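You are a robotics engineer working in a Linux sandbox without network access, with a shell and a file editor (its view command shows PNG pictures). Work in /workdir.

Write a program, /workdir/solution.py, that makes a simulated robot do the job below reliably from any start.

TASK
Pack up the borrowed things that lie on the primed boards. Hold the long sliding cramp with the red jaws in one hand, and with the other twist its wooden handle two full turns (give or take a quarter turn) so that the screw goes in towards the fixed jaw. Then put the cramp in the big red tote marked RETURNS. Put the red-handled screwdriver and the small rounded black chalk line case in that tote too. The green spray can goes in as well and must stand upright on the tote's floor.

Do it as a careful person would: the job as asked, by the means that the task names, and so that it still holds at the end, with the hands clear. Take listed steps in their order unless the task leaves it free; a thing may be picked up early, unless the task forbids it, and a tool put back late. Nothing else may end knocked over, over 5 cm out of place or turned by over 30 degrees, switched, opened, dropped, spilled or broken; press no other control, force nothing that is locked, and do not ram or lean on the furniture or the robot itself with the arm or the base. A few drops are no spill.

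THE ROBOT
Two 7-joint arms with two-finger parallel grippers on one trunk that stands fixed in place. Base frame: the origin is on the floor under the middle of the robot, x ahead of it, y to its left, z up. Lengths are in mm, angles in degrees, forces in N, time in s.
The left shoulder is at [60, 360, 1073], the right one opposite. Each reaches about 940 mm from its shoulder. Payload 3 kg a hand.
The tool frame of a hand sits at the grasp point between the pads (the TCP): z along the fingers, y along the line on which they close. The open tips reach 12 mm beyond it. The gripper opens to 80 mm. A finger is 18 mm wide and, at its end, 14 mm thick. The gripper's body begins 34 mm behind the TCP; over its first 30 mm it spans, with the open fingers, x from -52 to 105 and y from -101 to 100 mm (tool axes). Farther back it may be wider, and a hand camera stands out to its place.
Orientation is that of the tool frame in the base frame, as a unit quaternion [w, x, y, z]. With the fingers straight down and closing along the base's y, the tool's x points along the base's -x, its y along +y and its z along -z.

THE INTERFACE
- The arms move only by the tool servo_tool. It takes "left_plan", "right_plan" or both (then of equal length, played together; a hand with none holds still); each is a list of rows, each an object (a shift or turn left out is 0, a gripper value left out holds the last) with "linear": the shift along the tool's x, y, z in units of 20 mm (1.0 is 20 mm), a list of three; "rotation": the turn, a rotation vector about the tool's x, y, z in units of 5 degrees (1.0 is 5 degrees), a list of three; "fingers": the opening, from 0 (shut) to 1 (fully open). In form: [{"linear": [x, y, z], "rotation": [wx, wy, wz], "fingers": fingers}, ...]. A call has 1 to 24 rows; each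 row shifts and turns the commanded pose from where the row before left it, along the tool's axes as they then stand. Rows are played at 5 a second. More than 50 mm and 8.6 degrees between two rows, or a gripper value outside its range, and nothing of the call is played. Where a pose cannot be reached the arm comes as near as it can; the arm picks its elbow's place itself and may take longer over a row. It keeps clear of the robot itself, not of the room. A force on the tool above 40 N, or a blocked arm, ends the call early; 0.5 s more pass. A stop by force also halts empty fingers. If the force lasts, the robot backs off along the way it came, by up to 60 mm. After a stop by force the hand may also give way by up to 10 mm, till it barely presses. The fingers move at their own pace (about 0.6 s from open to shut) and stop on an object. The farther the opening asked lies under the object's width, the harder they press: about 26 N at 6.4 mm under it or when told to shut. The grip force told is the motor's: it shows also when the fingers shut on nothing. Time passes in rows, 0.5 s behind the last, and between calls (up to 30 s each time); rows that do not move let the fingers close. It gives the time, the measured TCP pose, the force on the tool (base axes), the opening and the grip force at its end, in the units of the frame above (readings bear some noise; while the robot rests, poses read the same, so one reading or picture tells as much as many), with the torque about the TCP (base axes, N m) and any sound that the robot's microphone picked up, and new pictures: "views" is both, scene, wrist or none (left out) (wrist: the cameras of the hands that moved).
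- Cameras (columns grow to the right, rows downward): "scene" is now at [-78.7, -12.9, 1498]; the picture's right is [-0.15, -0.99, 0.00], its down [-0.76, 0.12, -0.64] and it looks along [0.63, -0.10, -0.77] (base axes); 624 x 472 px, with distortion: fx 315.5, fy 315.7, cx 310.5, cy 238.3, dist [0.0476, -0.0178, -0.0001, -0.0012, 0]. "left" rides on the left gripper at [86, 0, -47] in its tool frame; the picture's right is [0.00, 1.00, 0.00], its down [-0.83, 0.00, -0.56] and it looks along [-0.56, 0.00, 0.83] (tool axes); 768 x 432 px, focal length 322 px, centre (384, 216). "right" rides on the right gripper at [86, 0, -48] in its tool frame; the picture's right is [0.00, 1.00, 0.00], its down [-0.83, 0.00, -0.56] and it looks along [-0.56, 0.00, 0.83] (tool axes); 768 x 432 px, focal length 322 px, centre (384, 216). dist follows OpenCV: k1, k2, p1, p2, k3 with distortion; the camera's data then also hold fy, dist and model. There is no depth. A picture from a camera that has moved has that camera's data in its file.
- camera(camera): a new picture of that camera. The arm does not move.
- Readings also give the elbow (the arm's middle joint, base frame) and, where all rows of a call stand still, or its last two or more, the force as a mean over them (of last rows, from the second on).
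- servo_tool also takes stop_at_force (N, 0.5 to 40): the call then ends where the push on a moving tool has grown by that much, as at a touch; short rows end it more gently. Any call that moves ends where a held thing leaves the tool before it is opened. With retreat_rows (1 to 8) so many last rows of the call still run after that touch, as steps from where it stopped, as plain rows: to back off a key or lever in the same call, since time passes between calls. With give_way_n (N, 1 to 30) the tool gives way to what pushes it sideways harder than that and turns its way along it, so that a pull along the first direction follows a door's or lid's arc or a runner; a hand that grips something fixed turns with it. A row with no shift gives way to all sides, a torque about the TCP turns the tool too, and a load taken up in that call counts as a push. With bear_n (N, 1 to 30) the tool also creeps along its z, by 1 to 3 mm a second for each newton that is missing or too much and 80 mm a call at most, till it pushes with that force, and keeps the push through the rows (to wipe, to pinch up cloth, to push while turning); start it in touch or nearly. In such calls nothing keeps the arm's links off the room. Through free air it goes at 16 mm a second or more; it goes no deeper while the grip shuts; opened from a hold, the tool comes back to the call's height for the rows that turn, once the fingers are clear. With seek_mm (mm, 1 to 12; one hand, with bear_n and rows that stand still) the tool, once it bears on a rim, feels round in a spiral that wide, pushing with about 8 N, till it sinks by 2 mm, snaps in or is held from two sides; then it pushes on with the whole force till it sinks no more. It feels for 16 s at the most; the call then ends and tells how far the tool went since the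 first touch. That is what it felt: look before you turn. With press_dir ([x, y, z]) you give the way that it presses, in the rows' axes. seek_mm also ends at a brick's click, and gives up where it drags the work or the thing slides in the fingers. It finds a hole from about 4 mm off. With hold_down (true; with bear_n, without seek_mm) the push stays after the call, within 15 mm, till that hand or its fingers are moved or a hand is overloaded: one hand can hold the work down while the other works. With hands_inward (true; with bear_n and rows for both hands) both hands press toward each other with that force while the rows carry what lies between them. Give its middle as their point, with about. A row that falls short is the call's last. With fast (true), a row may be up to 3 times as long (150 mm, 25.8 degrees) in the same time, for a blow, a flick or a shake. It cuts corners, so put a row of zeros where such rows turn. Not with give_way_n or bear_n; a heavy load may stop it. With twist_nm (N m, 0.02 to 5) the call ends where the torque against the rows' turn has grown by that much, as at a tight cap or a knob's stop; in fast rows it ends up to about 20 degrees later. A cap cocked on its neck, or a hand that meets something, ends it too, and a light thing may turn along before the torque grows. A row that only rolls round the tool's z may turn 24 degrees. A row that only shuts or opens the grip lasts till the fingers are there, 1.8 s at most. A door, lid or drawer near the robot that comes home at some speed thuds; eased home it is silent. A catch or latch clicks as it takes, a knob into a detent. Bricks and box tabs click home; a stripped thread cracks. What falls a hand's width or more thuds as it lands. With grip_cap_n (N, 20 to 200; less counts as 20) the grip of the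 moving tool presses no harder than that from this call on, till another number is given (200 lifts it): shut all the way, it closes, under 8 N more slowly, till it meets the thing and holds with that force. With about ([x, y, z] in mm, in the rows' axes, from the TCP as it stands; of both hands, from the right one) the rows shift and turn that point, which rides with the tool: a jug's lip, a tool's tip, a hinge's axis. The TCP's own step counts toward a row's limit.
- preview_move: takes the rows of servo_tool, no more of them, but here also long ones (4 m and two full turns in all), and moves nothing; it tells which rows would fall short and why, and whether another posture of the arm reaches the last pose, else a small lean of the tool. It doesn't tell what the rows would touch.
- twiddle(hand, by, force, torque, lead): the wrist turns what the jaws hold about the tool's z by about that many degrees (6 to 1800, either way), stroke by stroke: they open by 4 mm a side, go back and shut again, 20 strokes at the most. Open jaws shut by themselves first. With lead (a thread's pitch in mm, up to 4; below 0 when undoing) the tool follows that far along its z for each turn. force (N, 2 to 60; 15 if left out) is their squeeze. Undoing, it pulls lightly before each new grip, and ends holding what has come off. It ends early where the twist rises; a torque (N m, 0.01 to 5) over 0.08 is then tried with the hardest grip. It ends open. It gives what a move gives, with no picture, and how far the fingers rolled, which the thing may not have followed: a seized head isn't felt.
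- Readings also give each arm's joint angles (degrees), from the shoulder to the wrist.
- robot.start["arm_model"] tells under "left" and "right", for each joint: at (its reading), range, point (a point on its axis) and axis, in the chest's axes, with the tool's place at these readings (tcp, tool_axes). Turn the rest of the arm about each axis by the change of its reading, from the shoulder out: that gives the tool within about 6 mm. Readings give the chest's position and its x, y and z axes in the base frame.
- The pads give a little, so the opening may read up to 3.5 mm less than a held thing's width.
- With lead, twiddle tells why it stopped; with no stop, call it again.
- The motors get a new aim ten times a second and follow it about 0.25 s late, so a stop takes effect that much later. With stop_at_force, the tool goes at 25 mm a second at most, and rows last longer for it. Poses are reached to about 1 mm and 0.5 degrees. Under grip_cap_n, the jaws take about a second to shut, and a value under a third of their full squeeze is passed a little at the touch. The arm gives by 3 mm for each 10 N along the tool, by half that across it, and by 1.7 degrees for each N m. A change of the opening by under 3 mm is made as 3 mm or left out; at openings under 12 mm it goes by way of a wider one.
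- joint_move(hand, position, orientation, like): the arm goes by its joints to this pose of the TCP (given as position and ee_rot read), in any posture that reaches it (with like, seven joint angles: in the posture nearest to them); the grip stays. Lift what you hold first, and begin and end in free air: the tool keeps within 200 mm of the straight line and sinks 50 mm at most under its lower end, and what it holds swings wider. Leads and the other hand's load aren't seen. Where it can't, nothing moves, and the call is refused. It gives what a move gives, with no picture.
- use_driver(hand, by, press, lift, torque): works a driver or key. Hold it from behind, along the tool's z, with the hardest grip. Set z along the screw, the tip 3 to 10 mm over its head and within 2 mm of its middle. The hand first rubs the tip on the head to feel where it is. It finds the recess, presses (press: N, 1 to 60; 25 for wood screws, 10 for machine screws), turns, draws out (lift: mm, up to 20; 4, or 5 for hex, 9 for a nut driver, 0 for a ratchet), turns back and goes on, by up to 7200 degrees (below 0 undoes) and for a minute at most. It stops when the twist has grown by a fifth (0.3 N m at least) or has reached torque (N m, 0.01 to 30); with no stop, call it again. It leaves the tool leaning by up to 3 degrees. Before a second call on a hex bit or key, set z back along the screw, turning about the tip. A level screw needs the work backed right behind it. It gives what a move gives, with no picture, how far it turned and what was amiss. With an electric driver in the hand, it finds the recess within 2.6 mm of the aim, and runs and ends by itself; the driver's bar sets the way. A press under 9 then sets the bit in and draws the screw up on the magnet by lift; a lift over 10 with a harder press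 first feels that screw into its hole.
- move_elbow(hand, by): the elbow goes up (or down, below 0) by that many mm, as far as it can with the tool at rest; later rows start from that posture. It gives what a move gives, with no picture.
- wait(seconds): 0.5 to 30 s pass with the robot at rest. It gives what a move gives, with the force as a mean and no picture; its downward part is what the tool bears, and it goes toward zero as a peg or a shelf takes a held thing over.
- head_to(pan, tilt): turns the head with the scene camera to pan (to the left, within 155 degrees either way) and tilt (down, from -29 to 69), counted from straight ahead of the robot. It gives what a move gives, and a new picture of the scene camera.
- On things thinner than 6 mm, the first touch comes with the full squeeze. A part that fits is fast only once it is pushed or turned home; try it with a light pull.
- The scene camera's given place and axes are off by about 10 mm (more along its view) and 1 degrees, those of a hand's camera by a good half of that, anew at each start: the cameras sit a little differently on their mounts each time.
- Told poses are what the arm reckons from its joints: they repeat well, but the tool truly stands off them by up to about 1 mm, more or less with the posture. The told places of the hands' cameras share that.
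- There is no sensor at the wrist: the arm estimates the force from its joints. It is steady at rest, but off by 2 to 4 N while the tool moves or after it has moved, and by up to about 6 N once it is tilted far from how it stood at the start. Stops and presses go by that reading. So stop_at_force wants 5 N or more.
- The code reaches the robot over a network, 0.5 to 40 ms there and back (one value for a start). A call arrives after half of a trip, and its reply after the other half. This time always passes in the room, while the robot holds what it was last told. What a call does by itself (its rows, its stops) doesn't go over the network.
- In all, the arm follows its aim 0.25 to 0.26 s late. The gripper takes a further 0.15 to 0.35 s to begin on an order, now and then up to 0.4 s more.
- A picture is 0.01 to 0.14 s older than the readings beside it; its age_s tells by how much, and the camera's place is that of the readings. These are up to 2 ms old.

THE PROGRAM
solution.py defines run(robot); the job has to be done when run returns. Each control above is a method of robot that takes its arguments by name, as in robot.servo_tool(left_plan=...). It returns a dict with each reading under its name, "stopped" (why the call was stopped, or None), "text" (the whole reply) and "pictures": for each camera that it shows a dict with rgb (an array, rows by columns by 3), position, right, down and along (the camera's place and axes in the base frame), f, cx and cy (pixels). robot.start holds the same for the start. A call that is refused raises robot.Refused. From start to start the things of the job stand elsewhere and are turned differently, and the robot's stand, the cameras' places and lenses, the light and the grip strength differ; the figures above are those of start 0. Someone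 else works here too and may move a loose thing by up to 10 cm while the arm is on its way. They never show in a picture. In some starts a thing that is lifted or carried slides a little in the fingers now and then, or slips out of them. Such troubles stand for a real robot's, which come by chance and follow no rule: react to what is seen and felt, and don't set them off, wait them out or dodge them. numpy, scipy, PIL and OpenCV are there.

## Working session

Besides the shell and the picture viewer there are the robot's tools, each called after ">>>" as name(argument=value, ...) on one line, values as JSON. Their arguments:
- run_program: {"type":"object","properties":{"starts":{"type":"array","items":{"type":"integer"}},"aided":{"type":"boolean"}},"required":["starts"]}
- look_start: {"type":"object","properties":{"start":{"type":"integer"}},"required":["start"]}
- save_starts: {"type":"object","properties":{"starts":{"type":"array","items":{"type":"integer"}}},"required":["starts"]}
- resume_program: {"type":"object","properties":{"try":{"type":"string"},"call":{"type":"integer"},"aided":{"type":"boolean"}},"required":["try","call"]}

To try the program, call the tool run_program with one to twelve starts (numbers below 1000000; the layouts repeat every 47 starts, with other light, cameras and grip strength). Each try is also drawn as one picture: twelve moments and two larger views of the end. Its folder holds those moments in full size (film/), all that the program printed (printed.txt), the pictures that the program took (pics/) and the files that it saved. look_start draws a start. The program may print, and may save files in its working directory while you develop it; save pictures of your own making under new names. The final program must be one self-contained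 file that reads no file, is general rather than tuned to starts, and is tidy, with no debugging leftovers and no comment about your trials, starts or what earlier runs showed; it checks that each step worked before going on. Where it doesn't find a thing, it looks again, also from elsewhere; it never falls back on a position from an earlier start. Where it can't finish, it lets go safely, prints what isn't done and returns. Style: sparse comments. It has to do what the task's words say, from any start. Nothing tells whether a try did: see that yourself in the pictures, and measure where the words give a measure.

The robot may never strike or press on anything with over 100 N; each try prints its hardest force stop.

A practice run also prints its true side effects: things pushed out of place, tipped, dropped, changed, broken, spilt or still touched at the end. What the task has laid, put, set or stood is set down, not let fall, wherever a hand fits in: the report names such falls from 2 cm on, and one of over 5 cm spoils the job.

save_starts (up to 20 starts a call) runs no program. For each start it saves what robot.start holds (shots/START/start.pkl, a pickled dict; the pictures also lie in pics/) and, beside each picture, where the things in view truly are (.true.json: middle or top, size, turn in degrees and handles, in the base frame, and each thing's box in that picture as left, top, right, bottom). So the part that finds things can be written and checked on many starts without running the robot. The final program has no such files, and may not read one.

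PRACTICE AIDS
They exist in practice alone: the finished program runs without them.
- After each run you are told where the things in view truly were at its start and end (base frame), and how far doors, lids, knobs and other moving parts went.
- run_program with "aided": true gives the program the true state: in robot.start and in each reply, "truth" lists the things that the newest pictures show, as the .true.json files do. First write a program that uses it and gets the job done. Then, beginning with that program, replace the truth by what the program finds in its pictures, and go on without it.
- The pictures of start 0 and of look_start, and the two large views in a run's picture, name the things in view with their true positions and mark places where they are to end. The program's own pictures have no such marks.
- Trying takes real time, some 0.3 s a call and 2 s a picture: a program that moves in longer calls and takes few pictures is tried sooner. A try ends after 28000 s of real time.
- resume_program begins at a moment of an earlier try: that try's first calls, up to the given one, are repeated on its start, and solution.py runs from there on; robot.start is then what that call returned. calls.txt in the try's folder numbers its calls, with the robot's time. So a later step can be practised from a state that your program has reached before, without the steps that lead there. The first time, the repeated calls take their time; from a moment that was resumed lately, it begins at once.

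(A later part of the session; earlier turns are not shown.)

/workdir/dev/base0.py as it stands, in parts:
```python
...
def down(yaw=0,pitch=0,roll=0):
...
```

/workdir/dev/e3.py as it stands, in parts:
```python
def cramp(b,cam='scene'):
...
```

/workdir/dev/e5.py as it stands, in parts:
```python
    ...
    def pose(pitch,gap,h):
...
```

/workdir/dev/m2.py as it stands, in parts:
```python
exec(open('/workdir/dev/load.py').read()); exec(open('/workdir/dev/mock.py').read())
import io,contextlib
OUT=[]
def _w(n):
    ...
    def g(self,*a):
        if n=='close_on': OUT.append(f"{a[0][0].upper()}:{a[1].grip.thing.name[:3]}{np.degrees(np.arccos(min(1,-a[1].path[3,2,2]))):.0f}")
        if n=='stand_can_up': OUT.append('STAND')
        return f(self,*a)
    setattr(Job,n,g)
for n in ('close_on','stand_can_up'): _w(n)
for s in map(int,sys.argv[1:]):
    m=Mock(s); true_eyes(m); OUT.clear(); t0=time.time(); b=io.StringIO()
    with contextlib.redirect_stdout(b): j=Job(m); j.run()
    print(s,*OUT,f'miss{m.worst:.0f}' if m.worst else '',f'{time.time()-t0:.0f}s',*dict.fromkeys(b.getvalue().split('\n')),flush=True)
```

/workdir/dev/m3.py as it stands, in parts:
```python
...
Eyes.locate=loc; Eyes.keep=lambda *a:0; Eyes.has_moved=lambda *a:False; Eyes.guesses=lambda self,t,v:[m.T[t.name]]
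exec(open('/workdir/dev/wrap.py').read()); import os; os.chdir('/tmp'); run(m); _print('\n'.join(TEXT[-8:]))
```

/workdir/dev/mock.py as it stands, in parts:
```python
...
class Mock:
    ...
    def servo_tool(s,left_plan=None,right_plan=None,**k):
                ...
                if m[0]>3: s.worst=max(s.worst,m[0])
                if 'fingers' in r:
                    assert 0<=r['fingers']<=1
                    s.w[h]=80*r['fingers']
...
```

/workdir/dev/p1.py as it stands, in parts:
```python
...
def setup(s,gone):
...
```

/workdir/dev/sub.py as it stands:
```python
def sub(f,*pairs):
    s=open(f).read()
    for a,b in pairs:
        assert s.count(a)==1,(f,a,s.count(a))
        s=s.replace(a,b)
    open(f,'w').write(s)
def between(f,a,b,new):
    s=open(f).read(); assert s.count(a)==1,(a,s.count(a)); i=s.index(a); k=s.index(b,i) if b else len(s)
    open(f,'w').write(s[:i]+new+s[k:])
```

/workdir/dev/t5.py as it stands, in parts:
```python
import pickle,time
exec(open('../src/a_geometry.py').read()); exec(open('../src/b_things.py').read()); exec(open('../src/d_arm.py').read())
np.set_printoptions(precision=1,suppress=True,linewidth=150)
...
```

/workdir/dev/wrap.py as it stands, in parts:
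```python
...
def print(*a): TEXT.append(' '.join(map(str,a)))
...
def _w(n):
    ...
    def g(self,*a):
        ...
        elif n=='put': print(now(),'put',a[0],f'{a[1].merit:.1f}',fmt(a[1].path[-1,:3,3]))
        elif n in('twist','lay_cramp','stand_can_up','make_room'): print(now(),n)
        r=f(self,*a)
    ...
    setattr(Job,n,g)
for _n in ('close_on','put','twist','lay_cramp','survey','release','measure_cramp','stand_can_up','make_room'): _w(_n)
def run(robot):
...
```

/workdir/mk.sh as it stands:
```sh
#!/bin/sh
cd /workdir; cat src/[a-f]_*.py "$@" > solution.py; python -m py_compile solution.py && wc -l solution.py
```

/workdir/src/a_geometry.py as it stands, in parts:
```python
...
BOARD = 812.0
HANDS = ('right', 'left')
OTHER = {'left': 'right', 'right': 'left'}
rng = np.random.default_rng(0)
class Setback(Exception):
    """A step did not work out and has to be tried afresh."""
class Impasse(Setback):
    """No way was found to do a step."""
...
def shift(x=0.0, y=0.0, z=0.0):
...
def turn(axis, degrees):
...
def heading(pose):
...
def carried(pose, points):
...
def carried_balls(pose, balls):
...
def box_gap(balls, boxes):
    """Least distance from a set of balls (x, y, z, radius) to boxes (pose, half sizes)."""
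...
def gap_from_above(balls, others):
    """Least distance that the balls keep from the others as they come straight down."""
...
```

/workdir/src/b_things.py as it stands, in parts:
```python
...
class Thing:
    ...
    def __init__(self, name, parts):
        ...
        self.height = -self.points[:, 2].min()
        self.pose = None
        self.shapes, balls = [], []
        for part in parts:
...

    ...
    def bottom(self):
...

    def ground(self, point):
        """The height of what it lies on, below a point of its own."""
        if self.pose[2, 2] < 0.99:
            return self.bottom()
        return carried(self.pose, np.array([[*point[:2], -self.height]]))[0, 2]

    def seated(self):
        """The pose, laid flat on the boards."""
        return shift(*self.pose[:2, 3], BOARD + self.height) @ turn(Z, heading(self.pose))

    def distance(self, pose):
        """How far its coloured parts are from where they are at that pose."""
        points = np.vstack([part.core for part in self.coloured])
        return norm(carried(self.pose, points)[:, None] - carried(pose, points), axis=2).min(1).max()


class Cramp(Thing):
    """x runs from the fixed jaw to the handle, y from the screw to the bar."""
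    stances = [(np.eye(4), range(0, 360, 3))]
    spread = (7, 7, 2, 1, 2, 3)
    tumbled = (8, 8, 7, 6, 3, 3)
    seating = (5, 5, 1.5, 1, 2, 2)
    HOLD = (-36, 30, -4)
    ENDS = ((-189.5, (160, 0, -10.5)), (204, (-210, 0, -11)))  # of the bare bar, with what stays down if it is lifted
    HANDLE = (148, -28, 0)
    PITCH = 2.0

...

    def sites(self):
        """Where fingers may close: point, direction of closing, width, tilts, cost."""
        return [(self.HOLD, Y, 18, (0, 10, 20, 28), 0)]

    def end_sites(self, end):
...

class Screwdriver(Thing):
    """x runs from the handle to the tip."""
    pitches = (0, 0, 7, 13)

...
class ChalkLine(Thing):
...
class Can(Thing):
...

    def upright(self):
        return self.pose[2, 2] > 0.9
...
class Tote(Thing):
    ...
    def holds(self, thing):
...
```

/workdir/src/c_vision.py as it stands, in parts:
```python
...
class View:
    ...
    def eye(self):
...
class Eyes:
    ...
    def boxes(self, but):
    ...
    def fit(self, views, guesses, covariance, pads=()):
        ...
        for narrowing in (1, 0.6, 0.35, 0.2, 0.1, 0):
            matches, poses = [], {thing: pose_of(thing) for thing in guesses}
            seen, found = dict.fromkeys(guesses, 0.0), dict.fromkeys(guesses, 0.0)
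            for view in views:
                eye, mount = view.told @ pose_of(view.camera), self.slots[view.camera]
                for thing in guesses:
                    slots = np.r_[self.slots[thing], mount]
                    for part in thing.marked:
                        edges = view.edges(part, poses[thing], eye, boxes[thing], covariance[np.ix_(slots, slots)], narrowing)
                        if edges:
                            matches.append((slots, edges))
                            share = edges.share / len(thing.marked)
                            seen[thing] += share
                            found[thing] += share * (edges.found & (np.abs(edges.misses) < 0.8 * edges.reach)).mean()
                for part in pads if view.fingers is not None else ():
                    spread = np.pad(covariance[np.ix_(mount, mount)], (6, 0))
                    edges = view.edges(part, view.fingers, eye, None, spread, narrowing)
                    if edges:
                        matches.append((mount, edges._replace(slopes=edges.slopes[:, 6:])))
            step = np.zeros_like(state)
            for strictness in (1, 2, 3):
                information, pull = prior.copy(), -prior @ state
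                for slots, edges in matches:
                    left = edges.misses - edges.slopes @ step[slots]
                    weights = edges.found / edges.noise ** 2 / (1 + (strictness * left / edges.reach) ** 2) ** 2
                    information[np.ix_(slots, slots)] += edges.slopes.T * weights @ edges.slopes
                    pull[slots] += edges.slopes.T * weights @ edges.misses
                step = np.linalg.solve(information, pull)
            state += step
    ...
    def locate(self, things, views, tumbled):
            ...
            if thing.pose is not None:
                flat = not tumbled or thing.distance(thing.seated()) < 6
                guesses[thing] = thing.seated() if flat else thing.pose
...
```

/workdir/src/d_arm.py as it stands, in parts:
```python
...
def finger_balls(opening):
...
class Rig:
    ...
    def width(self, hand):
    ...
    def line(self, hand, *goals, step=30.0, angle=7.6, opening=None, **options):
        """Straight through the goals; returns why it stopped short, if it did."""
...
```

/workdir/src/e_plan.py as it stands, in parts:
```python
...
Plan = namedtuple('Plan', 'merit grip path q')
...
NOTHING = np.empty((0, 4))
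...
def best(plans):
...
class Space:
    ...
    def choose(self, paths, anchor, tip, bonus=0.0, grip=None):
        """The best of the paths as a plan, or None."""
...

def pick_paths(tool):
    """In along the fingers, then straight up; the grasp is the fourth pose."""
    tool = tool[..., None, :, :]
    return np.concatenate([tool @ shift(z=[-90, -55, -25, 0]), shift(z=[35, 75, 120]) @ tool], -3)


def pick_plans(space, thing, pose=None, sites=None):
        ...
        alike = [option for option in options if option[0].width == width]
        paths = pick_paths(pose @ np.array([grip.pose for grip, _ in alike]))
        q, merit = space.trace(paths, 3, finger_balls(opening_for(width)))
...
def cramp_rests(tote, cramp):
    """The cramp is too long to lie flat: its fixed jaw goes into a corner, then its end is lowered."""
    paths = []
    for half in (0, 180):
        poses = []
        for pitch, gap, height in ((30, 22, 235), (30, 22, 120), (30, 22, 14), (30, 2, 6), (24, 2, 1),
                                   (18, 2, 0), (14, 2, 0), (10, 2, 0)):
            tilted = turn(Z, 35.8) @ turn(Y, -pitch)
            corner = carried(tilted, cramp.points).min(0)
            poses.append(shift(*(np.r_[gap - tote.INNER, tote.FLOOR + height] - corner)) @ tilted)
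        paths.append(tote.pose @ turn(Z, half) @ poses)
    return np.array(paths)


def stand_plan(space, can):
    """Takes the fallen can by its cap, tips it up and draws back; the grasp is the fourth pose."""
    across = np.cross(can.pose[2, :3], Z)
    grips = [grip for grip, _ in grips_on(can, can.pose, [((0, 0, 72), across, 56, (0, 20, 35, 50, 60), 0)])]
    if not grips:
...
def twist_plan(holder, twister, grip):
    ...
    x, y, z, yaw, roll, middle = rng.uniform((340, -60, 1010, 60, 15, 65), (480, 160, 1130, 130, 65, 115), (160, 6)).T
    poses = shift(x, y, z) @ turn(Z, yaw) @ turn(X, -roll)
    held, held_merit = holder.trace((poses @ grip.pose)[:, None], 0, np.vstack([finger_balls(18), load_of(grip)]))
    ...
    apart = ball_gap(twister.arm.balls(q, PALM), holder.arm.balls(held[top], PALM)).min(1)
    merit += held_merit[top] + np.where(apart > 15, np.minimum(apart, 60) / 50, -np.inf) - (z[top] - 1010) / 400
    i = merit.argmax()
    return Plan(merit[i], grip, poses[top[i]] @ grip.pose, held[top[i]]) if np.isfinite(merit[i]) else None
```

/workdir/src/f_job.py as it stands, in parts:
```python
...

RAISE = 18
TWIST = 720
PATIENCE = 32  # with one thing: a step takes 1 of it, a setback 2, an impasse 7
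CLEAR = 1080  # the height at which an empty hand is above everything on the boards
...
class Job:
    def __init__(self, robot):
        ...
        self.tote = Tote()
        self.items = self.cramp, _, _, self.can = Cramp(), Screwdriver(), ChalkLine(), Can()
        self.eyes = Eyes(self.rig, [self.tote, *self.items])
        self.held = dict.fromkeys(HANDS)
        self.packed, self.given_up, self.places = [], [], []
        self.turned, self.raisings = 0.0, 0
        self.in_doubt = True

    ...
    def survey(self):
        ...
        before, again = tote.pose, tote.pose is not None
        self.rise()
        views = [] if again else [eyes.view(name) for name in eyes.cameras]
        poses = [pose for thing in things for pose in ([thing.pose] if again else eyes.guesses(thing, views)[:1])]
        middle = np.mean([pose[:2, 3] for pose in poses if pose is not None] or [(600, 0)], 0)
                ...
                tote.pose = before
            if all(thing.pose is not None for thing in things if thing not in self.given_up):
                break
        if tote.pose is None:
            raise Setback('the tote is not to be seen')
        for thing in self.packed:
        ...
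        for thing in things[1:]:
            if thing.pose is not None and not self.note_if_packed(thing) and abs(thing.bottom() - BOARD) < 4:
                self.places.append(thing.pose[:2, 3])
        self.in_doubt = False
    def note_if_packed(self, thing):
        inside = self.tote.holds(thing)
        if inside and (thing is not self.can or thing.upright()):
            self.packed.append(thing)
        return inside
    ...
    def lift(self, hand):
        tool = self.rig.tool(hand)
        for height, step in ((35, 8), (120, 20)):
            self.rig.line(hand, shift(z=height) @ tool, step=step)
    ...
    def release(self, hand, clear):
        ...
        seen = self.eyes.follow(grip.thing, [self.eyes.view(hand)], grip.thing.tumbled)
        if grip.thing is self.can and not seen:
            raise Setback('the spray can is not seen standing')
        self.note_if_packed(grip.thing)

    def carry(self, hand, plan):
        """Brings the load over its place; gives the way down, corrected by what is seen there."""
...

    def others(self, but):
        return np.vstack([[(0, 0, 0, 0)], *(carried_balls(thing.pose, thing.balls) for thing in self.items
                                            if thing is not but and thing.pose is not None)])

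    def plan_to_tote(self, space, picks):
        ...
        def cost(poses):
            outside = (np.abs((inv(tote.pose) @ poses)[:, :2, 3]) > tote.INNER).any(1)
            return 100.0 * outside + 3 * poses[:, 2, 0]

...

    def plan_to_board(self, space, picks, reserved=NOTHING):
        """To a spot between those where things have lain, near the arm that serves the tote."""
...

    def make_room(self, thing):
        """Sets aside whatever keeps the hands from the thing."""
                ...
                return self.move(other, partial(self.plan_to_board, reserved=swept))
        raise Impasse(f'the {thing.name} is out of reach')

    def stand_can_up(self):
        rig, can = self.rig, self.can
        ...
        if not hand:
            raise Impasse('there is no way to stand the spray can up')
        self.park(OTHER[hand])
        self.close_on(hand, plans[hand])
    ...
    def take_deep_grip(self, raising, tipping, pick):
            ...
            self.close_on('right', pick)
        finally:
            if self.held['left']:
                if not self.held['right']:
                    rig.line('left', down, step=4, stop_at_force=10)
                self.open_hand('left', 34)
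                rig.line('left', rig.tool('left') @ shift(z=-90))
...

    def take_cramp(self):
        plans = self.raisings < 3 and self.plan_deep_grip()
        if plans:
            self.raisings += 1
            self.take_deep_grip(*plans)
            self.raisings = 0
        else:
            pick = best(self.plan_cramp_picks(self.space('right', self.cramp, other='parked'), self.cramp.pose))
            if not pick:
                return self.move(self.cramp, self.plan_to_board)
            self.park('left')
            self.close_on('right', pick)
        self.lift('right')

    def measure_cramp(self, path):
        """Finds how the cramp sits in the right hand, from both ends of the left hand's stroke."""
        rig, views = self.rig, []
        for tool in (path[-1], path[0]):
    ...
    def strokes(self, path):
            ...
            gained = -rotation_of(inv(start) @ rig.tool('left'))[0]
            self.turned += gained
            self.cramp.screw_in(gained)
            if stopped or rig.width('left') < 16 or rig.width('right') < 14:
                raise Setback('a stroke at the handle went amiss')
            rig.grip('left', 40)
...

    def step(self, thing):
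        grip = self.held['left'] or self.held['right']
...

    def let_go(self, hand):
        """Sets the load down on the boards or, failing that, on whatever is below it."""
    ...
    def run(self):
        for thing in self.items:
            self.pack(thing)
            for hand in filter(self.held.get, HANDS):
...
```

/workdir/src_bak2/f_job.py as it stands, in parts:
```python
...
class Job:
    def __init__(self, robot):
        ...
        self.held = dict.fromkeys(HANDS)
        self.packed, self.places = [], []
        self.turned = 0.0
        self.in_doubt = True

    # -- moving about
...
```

```bash
cd /workdir; export OMP_NUM_THREADS=1 OPENBLAS_NUM_THREADS=1; rm -rf src_bak4; cp -r src src_bak4; cat > /tmp/e.py <<'E'
exec(open('/workdir/dev/sub.py').read())
f='src/b_things.py'
sub(f,
("""        self.pose = None
        self.shapes, balls""","""        self.pose, self.sunk = None, 0  # how much higher a hand has to come from, as for a thing in the tote
        self.shapes, balls"""))
between(f,"    def ground(self, point):","    def distance(self, pose):",'''    def ground(self, point):
        """The height of what it lies on, below a point of its own."""
        if abs(self.pose[2, 2]) < 0.99:
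            return self.bottom()
        return carried(self.pose, np.array([[*point[:2], 0]]))[0, 2] - self.height

    def stance(self):
        """The stance nearest to how it is turned now, on a floor at height 0."""
        nearest = max((stance for stance, _ in self.stances), key=lambda stance: stance[2, :3] @ self.pose[2, :3])
        return shift(z=-carried(nearest, self.points)[:, 2].min()) @ nearest

    def seated(self):
        """The pose, laid flat on the boards."""
        stance = self.stance()
        return shift(*self.pose[:2, 3], BOARD) @ turn(Z, heading(self.pose @ inv(stance))) @ stance

''')
sub(f,
("    stances = [(np.eye(4), range(0, 360, 3))]\n","    stances = [(turn(X, over), range(0, 360, 3)) for over in (0, 180)]\n"),
("""    HOLD = (-36, 30, -4)
    ENDS = ((-189.5, (160, 0, -10.5)), (204, (-210, 0, -11)))  # of the bare bar, with what stays down if it is lifted
""","""    HOLD = (-36, 30)  # on the bar, beside the point of balance
    ENDS = ((-189.5, 160), (204, -210))  # along x: an end of the bare bar, and what stays down when that is lifted
"""))
between(f,'''    def sites(self):
        """Where fingers''',"class Screwdriver",'''    def face(self):
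        """1, or -1 when it is upside down."""
        return np.sign(self.pose[2, 2])

    def facing(self, poses):
        """The poses or, when it is upside down, their mirror images in the x-z plane."""
        return np.diag([1, self.face(), 1, 1]) @ poses @ np.diag([1, 1, self.face(), 1])

    def sites(self):
        """Where fingers may close: point, direction of closing, width, tilts, cost."""
        return [((*self.HOLD, -4 * self.face()), Y, 18, (0, 10, 20, 28), 0)]

    def end_sites(self, end):
        return [((end - np.sign(end) * inset, 30, -2 * self.face()), Y, 18, tilts, 0)
                for inset, tilts in ((16, (0, 15)), (21, (30,)), (26, (42,)))]

    def screw_in(self, degrees):
        self.handle.points[:, 0] -= self.PITCH * degrees / 360

    def tipped(self, pivot, height):
        """The pose, tipped about the pivot until the middle of the bar is that high."""
        rise = max(height - carried(self.pose, np.array([[*self.HOLD, 0]]))[0, 2], 0)
        hinge = shift(pivot, 0, -self.height * self.face())
        return self.pose @ hinge @ turn(Y, self.face() * np.degrees(rise / (pivot - self.HOLD[0]))) @ inv(hinge)


''')
sub(f,("""    def sites(self):
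        return [((0, 0, 90 - depth),""","""    def sites(self):
        if not self.upright():
            return [((0, 0, at), self.across(), 56, (0,), abs(at) / 20) for at in (-20, -8, 4, 16)]
        return [((0, 0, 90 - depth),"""),
("""    def upright(self):""","""    def across(self):
        return np.cross(self.pose[2, :3], Z)

    def upright(self):"""))
sub('src/c_vision.py',
("flat = not tumbled or thing.distance(thing.seated()) < 6","flat = not tumbled or abs(thing.pose[2, 2]) > 0.9 and thing.distance(thing.seated()) < 6"))
f='src/e_plan.py'
sub(f,
('''def pick_paths(tool):
    """In along the fingers, then straight up; the grasp is the fourth pose."""
    tool = tool[..., None, :, :]
    return np.concatenate([tool @ shift(z=[-90, -55, -25, 0]), shift(z=[35, 75, 120]) @ tool], -3)
''','''def pick_paths(tool, sunk=0):
    """In along the fingers, then straight up; the grasp is the fourth pose."""
    heights = [sunk, 0, 0, 0, 35, 75 + sunk / 2, 120 + sunk]
    return shift(z=heights) @ tool[..., None, :, :] @ shift(z=[-90, -55, -25, 0, 0, 0, 0])
'''),
("paths = pick_paths(pose @ np.array([grip.pose for grip, _ in alike]))","paths = pick_paths(pose @ np.array([grip.pose for grip, _ in alike]), thing.sunk)"),
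("""    paths = []
    for half in (0, 180):
        poses = []
        for pitch, gap, height in ((30, 22, 235), (30, 22, 120), (30, 22, 14), (30, 2, 6), (24, 2, 1),
                                   (18, 2, 0), (14, 2, 0), (10, 2, 0)):
            tilted = turn(Z, 35.8) @ turn(Y, -pitch)
            corner = carried(tilted, cramp.points).min(0)
            poses.append(shift(*(np.r_[gap - tote.INNER, tote.FLOOR + height] - corner)) @ tilted)
        paths.append(tote.pose @ turn(Z, half) @ poses)
    return np.array(paths)
""","""    poses = []
    for pitch, gap, height in ((30, 22, 235), (30, 22, 120), (30, 22, 14), (30, 2, 6), (24, 2, 1),
                               (18, 2, 0), (14, 2, 0), (10, 2, 0)):
        tilted = turn(Z, 35.8) @ turn(Y, -pitch)
        corner = carried(tilted, cramp.points).min(0)
        poses.append(shift(*(np.r_[gap - tote.INNER, tote.FLOOR + height] - corner)) @ tilted)
    return tote.pose @ turn(Z, [[0], [180]]) @ cramp.facing(poses)


def rake_plan(space, others, picks, thing, cost):
    \"\"\"The best pick of the screwdriver, with a sweep of its shaft that pushes the thing to a cheaper place.\"\"\"
    driver = picks[0].grip.thing
    bearing, length, side = rng.uniform((60, 40, -1), (300, 170, 1), (900, 3)).T
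    way = shift(*thing.pose[:2, 3], BOARD + driver.height + 6) @ turn(Z, bearing)
    rear = carried(inv(way) @ thing.pose, thing.points)[..., :1].min(1)
    pushed = np.outer(length, (0, 0, 0, 0.5, 1, 1, 1))
    poses = (way[:, None] @ shift(rear + pushed - (14, 14, 14, 0, 0, 10, 10), 0, (110, 50, 0, 0, 0, 0, 110))
             @ turn(Z, 90 * np.sign(side))[:, None] @ shift(-78))
    places = way[:, None] @ shift(pushed[:, 3:5]) @ inv(way)[:, None] @ thing.pose
    swept = np.concatenate([carried_balls(poses[:, 2:5], driver.balls).reshape(len(way), -1, 4),
                            carried_balls(places, thing.balls).reshape(len(way), -1, 4)], 1)
    free = (gap_from_above(swept, others) > 12) & (box_gap(swept[:, :-2 * len(thing.balls)], space.boxes[:4]) > 12)
    bonus = -cost(places[free, 1]) - length[free] / 200
    plans = [(pick, space.choose(poses[free] @ pick.grip.pose, 2, finger_balls(25), bonus + pick.merit, pick.grip))
             for pick in picks]
    return max((pair for pair in plans if pair[1]), key=lambda pair: pair[1].merit, default=None)
"""),
("""    across = np.cross(can.pose[2, :3], Z)
    grips = [grip for grip, _ in grips_on(can, can.pose, [((0, 0, 72), across, 56,""","""    grips = [grip for grip, _ in grips_on(can, can.pose, [((0, 0, 72), can.across(), 56,"""),
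("poses = shift(x, y, z) @ turn(Z, yaw) @ turn(X, -roll)","poses = shift(x, y, z) @ turn(Z, yaw) @ grip.thing.facing(turn(X, -roll))"),
("""    merit += held_merit[top] + np.where(apart > 15, np.minimum(apart, 60) / 50, -np.inf) - (z[top] - 1010) / 400
""","""    merit += held_merit[top] + np.where(apart > 15, np.minimum(apart, 60) / 50, -np.inf)
    merit += (x[top] - z[top]) / 300  # low and well over the boards
"""))
f='src/f_job.py'
sub(f,
("RAISE = 18\n","RAISE = 22\n"),
("self.items = self.cramp, _, _, self.can = Cramp(), Screwdriver(), ChalkLine(), Can()","self.items = self.cramp, self.driver, self.chalk, self.can = Cramp(), Screwdriver(), ChalkLine(), Can()"),
("""        self.packed, self.given_up, self.places = [], [], []
        self.turned, self.raisings = 0.0, 0
""","""        self.packed, self.places = [], []
        self.task, self.patience = self.cramp, dict.fromkeys(self.items, PATIENCE)
        self.turned, self.raisings, self.relays = 0.0, 0, 0
"""),
("if all(thing.pose is not None for thing in things if thing not in self.given_up):","if all(thing.pose is not None for thing in (tote, *self.todo())):"),
("""            if thing.pose is not None and not self.note_if_packed(thing) and abs(thing.bottom() - BOARD) < 4:
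""","""            if thing.pose is not None and not self.note_if_packed(thing) and abs(thing.ground((0, 0)) - BOARD) < 4:
"""),
("""        inside = self.tote.holds(thing)
""","""        inside = self.tote.holds(thing)
        thing.sunk = 130 * inside
"""),
("for height, step in ((35, 8), (120, 20)):","for height, step in ((35, 8), (120 + self.held[hand].thing.sunk, 20)):"),
("""        if grip.thing is self.can and not seen:
            raise Setback('the spray can is not seen standing')
        self.note_if_packed(grip.thing)
""","""        if grip.thing is self.can and not seen:
            self.in_doubt = True
        else:
            self.note_if_packed(grip.thing)
"""),
("""    def others(self, but):
        return np.vstack([[(0, 0, 0, 0)], *(carried_balls(thing.pose, thing.balls) for thing in self.items
                                            if thing is not but and thing.pose is not None)])""",
"""    def others(self, *but):
        return np.vstack([[(0, 0, 0, 0)], *(carried_balls(thing.pose, thing.balls) for thing in self.items
                                            if thing not in but and thing.pose is not None)])"""),
("return 100.0 * outside + 3 * poses[:, 2, 0]","return 100.0 * outside + 40 * poses[:, 2, 0] ** 2"))
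sub('src/b_things.py',("pitches = (0, 0, 7, 13)","pitches = (0, 0, 5, 9, 13)"))
between(f,"    def plan_to_board(","    def make_room(",'''    def spots(self, count):
        """Spots on the boards, between those where things have lain."""
        places = np.array(self.places or [thing.pose[:2, 3] for thing in self.items if thing.pose is not None])
        spots = rng.dirichlet(np.full(len(places), 1.6 / len(places)), count) @ places
        return spots + 0.1 * (places.mean(0) - spots)

    def plan_to_board(self, space, picks, reserved=NOTHING, toward=None):
        """To a spot near the arm that serves the tote, pointing toward that heading if one is given."""
        thing, spots = picks[0].grip.thing, self.spots(1500)
        rests = shift(*spots.T, BOARD) @ turn(Z, rng.uniform(0, 360, len(spots))) @ thing.stance()
        shoulder = min((arm.shoulder[:2] for arm in self.rig.arms.values()),
                       key=lambda place: norm(place - self.tote.pose[:2, 3]))

        def cost(poses):
            place = poses[:, :2, 3]
            askew = 0 if toward is None else 10 * (1 - poses[:, :3, 0] @ turn(Z, toward)[:3, 0])
            astray = norm(place[:, None] - spots[:300], axis=2).min(1)
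            return (norm(place - shoulder, axis=1) - 620).clip(0) / 100 + (astray - 10).clip(0) / 5 + askew

        return put_plan(space, np.vstack([self.others(thing), reserved]), picks, rests, 110, cost)

    def plan_rake(self, thing, space, picks):
        spots = self.spots(300)

        def cost(poses):
            place = poses[:, :3, 3]
            stretch = np.min([norm(place - arm.shoulder, axis=1) for arm in self.rig.arms.values()], 0)
            return (stretch - 860).clip(0) / 25 + norm(place[:, None, :2] - spots, axis=2).min(1) / 50

        return rake_plan(space, self.others(thing, self.driver), picks, thing, cost)

    def take(self, thing, planner):
        """Takes the thing, unless a hand has it already, if the planner finds a way on; gives the hand and that way."""
        hands, options = list(filter(self.held.get, HANDS)), []
        for hand in hands or HANDS:
            space = self.space(hand, thing, other='parked')
            picks = [Plan(0, self.held[hand], None, None)] if hands else pick_plans(space, thing)
            plans = picks and planner(space, picks)
            options += [(hand, *plans)] if plans else []
        if not options:
            return None
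        hand, pick, onward = max(options, key=lambda option: option[2].merit)
        self.park(OTHER[hand])
        if not hands:
            self.close_on(hand, pick)
            self.lift(hand)
        return hand, onward

    def move(self, thing, *planners):
        """Sets the thing down by the first planner that finds a way."""
        for planner in planners:
            taken = self.take(thing, planner)
            if taken:
                return self.put(*taken)
        raise (Impasse if any(self.held.values()) else Blocked)(f'there is no way to move the {thing.name}')

    def out_of_reach(self, thing):
        return not any(pick_plans(self.space(hand, *self.items, other=None), thing) for hand in HANDS)

    def rake(self, thing):
        """Draws a thing nearer with the screwdriver's shaft, for which that may have to be laid out first."""
        if self.driver.pose is None:
            raise Impasse(f'the {thing.name} is out of reach')
        if self.driver in self.packed:
            self.packed.remove(self.driver)
        taken = self.take(self.driver, partial(self.plan_rake, thing))
        if not taken:
            self.patience[thing] -= 5
            return self.move(self.driver, partial(self.plan_to_board, toward=10))
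        rig, hand, path = self.rig, taken[0], self.carry(*taken)
        (rig.line(hand, *path[:3], step=5, stop_at_force=8)
         or rig.line(hand, *path[3:-1], step=5, stop_at_force=14))
        rig.line(hand, shift(z=110) @ rig.tool(hand), step=15)
        self.check_hold(hand)
        self.in_doubt = True

''')
sub(f,
("""        raise Impasse(f'the {thing.name} is out of reach')

    def stand_can_up""","""        raise Impasse(f'no hand gets at the {thing.name}')

    def stand_can_up"""),
("""            raise Impasse('there is no way to stand the spray can up')
""","""            self.patience[can] -= 3
            return self.move(can, self.plan_to_board)
"""))
between(f,"    def take_cramp(self):","    def measure_cramp",'''    def take_cramp(self):
        """By a deep grip if at all possible, as the twisting works the bar out of a shallow one."""
        plans = self.raisings < 3 and self.plan_deep_grip()
        if plans:
            self.raisings += 1
            self.take_deep_grip(*plans)
            self.raisings = self.relays = 0
        else:
            picks = self.plan_cramp_picks(self.space('right', self.cramp, other='parked'), self.cramp.pose)
            if not picks or self.relays < 3:
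                self.raisings, self.relays = 0, self.relays + 1
                return self.move(self.cramp, partial(self.plan_to_board, toward=75))
            self.park('left')
            self.close_on('right', best(picks))
        self.lift('right')

''')
sub(f,
("""            self.turned += gained
            self.cramp.screw_in(gained)
            if stopped or rig.width('left') < 16 or rig.width('right') < 14:
                raise""","""            amiss = rig.width('left') < 16 or rig.width('right') < 14
            self.turned += gained / 2 if amiss else gained
            self.cramp.screw_in(gained)
            if stopped or amiss:
                raise"""),
("""        finally:
            rig.grip('left', 44)
            rig.line('left', rig.tool('left') @ shift(z=-90), opening=80)
""","""        finally:
            rig.grip('left', 44)
            rig.line('left', rig.tool('left') @ shift(z=-90), opening=80)
            self.check_hold('right')
"""),
("""            return self.move(self.cramp, self.plan_to_board)
        rig, path = self.rig, self.carry('right', plan)""","""            return self.move(self.cramp, partial(self.plan_to_board, toward=75))
        rig, path = self.rig, self.carry('right', plan)"""))
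between(f,"    def step(self, thing):","    def let_go",'''    def todo(self):
        return [thing for thing in self.items if thing not in self.packed and self.patience[thing] > 0]

    def advance(self, thing):
        """Does the next step with the thing."""
        grip = self.held['left'] or self.held['right']
        if grip and grip.thing is not thing or self.held['left'] and thing is self.cramp:
            self.move(grip.thing, self.plan_to_board)
        elif thing.pose is None:
            raise Impasse(f'the {thing.name} is not to be seen')
        elif thing is self.can and not grip and not thing.upright():
            self.stand_can_up()
        elif thing is not self.cramp:
            self.move(thing, self.plan_to_tote, self.plan_to_board)
        elif not grip:
            self.take_cramp()
        elif self.turned < TWIST - 20:
            self.twist()
        else:
            self.lay_cramp()

    def step(self):
        todo = self.todo()
        if self.in_doubt:
            return self.survey()
        if self.cramp not in todo and not any(self.held.values()):
            for thing in (self.chalk, self.can):
                if thing in todo and thing.pose is not None and not thing.sunk and self.out_of_reach(thing):
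                    self.task = thing
                    return self.rake(thing)
        try:
            self.advance(self.task)
        except Blocked:
            self.make_room(self.task)

''')
between(f,"        for thing in self.items:\n            self.pack(thing)","        self.rise()\n        for hand in HANDS:\n            with",'''        while self.todo():
            self.task, effort = self.todo()[0], 1
            try:
                self.step()
            except Setback as setback:
                print(f'Setback: {setback}.')
                self.in_doubt, effort = True, 8 if isinstance(setback, Impasse) else 1
            self.patience[self.task] -= effort
        for hand in filter(self.held.get, HANDS):
            self.let_go(hand)
''')
sub(f,("PATIENCE = 32  # with one thing: a step takes 1 of it, a setback 2, an impasse 7","PATIENCE = 36  # with one thing, in steps; an impasse counts as several"))
sub('dev/wrap.py',("elif n in('twist','lay_cramp','stand_can_up','make_room')","elif n in('twist','lay_cramp','stand_can_up','make_room','rake')"),("'stand_can_up','make_room'): _w(_n)","'stand_can_up','make_room','rake'): _w(_n)"))
sub('dev/m2.py',("        if n=='stand_can_up': OUT.append('STAND')","        else: OUT.append(n.upper())"),("for n in ('close_on','stand_can_up')","for n in ('close_on','stand_can_up','rake')"))
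E
python /tmp/e.py && ./mk.sh; python dev/m2.py 0 11 15 40 > /tmp/a.txt 2>&1 & python dev/m2.py 17 35 44 1 > /tmp/b.txt 2>&1; wait; cat /tmp/a.txt /tmp/b.txt
```

```text
1639 solution.py
0 R:cra0 L:cra30 R:cra0 R:scr0 L:cha15 R:cha0 L:spr20  111s 
11 L:cra28 L:cra0 R:cra0 R:scr0 L:spr0 L:cha30 R:cha15 R:spr0  177s 
15 R:cra10 L:cra30 R:cra10 L:scr15 R:cha0 R:spr35  149s 
40 L:cra15 R:cra28 R:scr15 R:cha40 L:spr35  96s 
17 R:cra10 L:cra0 R:cra10 L:scr15 R:scr0 L:cha15 L:spr20  110s 
35 R:cra10 L:cra30 R:cra0 L:scr15 R:scr0 R:cha0 R:spr35  152s 
44 R:cra10 L:cra30 R:cra10 R:scr30 R:cha30 L:spr35  137s 
1 L:cra0 R:cra10 R:scr0 L:cha15 R:cha0 R:spr50  118s 
```

```bash
cd /workdir; export OMP_NUM_THREADS=1 OPENBLAS_NUM_THREADS=1; cat > /tmp/e.py <<'E'
exec(open('/workdir/dev/sub.py').read())
sub('src/e_plan.py',("def rake_plan(space, others, picks, thing, cost):","def rake_plan(space, others, walls, picks, thing, cost):"),
("free = (gap_from_above(swept, others) > 12) & (box_gap(swept[:, :-2 * len(thing.balls)], space.boxes[:4]) > 12)","free = np.minimum(gap_from_above(swept, others), box_gap(swept, walls)) > 12"))
sub('src/f_job.py',("rake_plan(space, self.others(thing, self.driver), picks, thing, cost)","rake_plan(space, self.others(thing, self.driver), self.tote.boxes(), picks, thing, cost)"),
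("raise Setback('the tote is not to be seen')","raise Impasse('the tote is not to be seen')"))
sub('dev/mock.py',("""                if 'fingers' in r:
""","""                if s.att[h] and s.att[h][0]=='screwdriver':
                    D=T@s.att[h][1]
                    for n in ('chalk line','spray can'):
                        b=carried(inv(D)@s.T[n],s.things[n].points); c=(inv(D)@s.T[n])[:3,3]; sg=np.sign(c[1]); pen=2.5-(b[:,1]*sg).min()
                        if 0<pen<15 and 0<c[0]<117 and D[2,3]<840 and abs(D[2,0])<.05 and s.T[n][0,3]>700 and s.T[n][1,3]>s.T['tote'][1,3]+170: s.T[n]=shift(*(D[:3,1]*sg*pen*(1,1,0)))@s.T[n]
                if 'fingers' in r:
"""))
sub('dev/m2.py',("""for s in map(int,sys.argv[1:]):
    m=Mock(s);""","""for arg in sys.argv[1:]:
    s,*mods=arg.split(':'); s=int(s); m=Mock(s)
    for mod in mods:
        if mod=='flip': m.T['cramp']=m.T['cramp']@turn(X,180)
        elif mod[0]=='c': m.T['cramp']=shift(*map(float,mod[1:].split(',')[:2]),823)@turn(Z,float(mod.split(',')[2]))
        elif mod[0]=='l': m.T['spray can']=shift(*m.T['spray can'][:2,3],840)@turn(Z,float(mod[1:]))@turn(Y,90)
        elif mod[0]=='k': m.T['chalk line'][:2,3]=list(map(float,mod[1:].split(',')))
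   """),("print(s,*OUT,","print(arg,*OUT,m.T['spray can'][:2,3].round(),"))
E
python /tmp/e.py && ./mk.sh; timeout 560 python dev/m2.py 12 5:k990,98 > /tmp/a.txt 2>&1 & timeout 560 python dev/m2.py 20 17:c281,143,79:flip > /tmp/b.txt 2>&1; wait; cat /tmp/a.txt /tmp/b.txt
```

```text
1639 solution.py
12 L:cra0 R:cra10 RAKE L:scr15 R:scr0 L:cha15 R:cha0 L:spr65 R:spr20 [ 608. -183.]  191s 
5:k990,98 L:cra15 R:cra10 RAKE L:scr15 RAKE L:scr15 RAKE L:scr30 RAKE L:scr0 RAKE L:scr15 RAKE R:scr0 RAKE L:scr30 RAKE R:scr15 RAKE L:scr30 RAKE R:scr0 RAKE R:scr30 R:scr15 L:spr50 [ 665. -168.]  306s Not done: the chalk line is not packed as asked. 
20 L:cra0 R:cra10 RAKE R:scr15 RAKE R:scr15 RAKE R:scr15 RAKE R:scr15 RAKE R:scr15 RAKE R:scr15 R:scr15 L:cha40 R:cha30 [990.  30.]  226s Not done: the spray can is not packed as asked. 
17:c281,143,79:flip L:cra42 R:cra20 L:scr15 R:scr15 L:cha15 R:cha30 L:spr50 [ 687. -272.]  121s Setback: there is no room to work the handle. 
```

```bash
cd /workdir; export OMP_NUM_THREADS=1 OPENBLAS_NUM_THREADS=1; cat > dev/p9.py <<'E'
exec(open('/workdir/dev/p1.py').read().split("if __name__")[0])
for s,name,pos in ((12,'can',None),(20,'can',None),(5,'chalk',(990,98)),(5,'chalk',(1000,200))):
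    m,j=setup(s,1); t=getattr(j,name); d=j.driver
    if pos: t.pose[:2,3]=pos
    print(s,name,*[f"{x.name[:3]} {x.pose[0,3]:.0f},{x.pose[1,3]:.0f},{heading(x.pose):.0f}" for x in j.eyes.things if x.pose is not None],sep='|')
    G=grips_on(d,d.pose,[((at,0,0),Y,25,(0,15,30,45,55,65),0) for at in (-68,-95)])
    for h in HANDS:
        sp=j.space(h,d,other='parked'); out=[]
        for g,c in G:
            if g.pose[0,2]<-.01: continue
            r=j.plan_rake(t,sp,[Plan(0,g,None,None)])
            if r: mv=(r[1].path[4]-r[1].path[2])[:2,3]; out.append(f"{g.pose[0,3]:.0f},{g.pose[0,0]:+.0f}/{np.degrees(np.arcsin(g.pose[0,2])):.0f}:{r[1].merit:.1f}{np.round(mv).astype(int)}")
        print('  ',h,len(G),*out)
E
python dev/p9.py
```

```text
12|can|tot 680,-260,0|scr 581,74,-51|cha 736,221,139|spr 990,180,60
   right 27
   left 27 -70,-1/30:-2.4[-86 -79] -69,-1/15:-2.5[-53 -72] -68,-1/0:-4.0[-12 -60] -68,+1/0:-5.5[18 81] -69,+1/15:-3.0[-33 -51] -70,+1/30:-2.6[-40 -38] -72,+1/45:-2.0[-59 -49] -75,+1/55:-2.3[-52 -42] -97,-1/30:-1.8[-105  -81] -96,-1/15:-2.1[-38 -41] -95,-1/0:-2.9[-27 -50] -95,+1/0:-3.1[-27 -51] -96,+1/15:-2.8[-22  50] -97,+1/30:-1.9[-71 -54] -98,+1/45:-1.6[-93 -64] -99,+1/55:-1.9[-78 -52]
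20|can|tot 680,-260,0|scr 647,153,152|cha 904,63,84|spr 990,30,-141
   right 27
   left 27
5|chalk|tot 680,-210,0|scr 539,225,108|cha 990,98,3|spr 925,187,-170
   right 27
   left 27 -70,-1/30:-5.1[ 0 66] -69,-1/15:-4.5[ 2 56] -70,+1/30:-5.3[ 5 57] -72,+1/45:-5.2[ 6 57] -75,+1/55:-5.3[-1 56] -97,-1/30:-5.9[ -6 -55] -96,-1/15:-4.7[ 1 66] -95,-1/0:-4.8[13 57] -96,+1/15:-5.0[ 4 59] -97,+1/30:-4.9[ 2 67] -98,+1/45:-5.0[ 4 59] -99,+1/55:-5.6[ 1 73]
5|chalk|tot 680,-210,0|scr 539,225,108|cha 1000,200,3|spr 925,187,-170
   right 27
   left 27 -70,-1/30:-5.5[-52 172] -69,-1/15:-9.1[  -2 -175] -72,+1/45:-4.9[-64 168] -75,+1/55:-5.0[-64 169] -97,-1/30:-5.4[-56 173] -96,-1/15:-4.4[-63 171] -97,+1/30:-5.0[-61 173] -98,+1/45:-5.5[-45 165] -99,+1/55:-9.6[  -4 -171]
```

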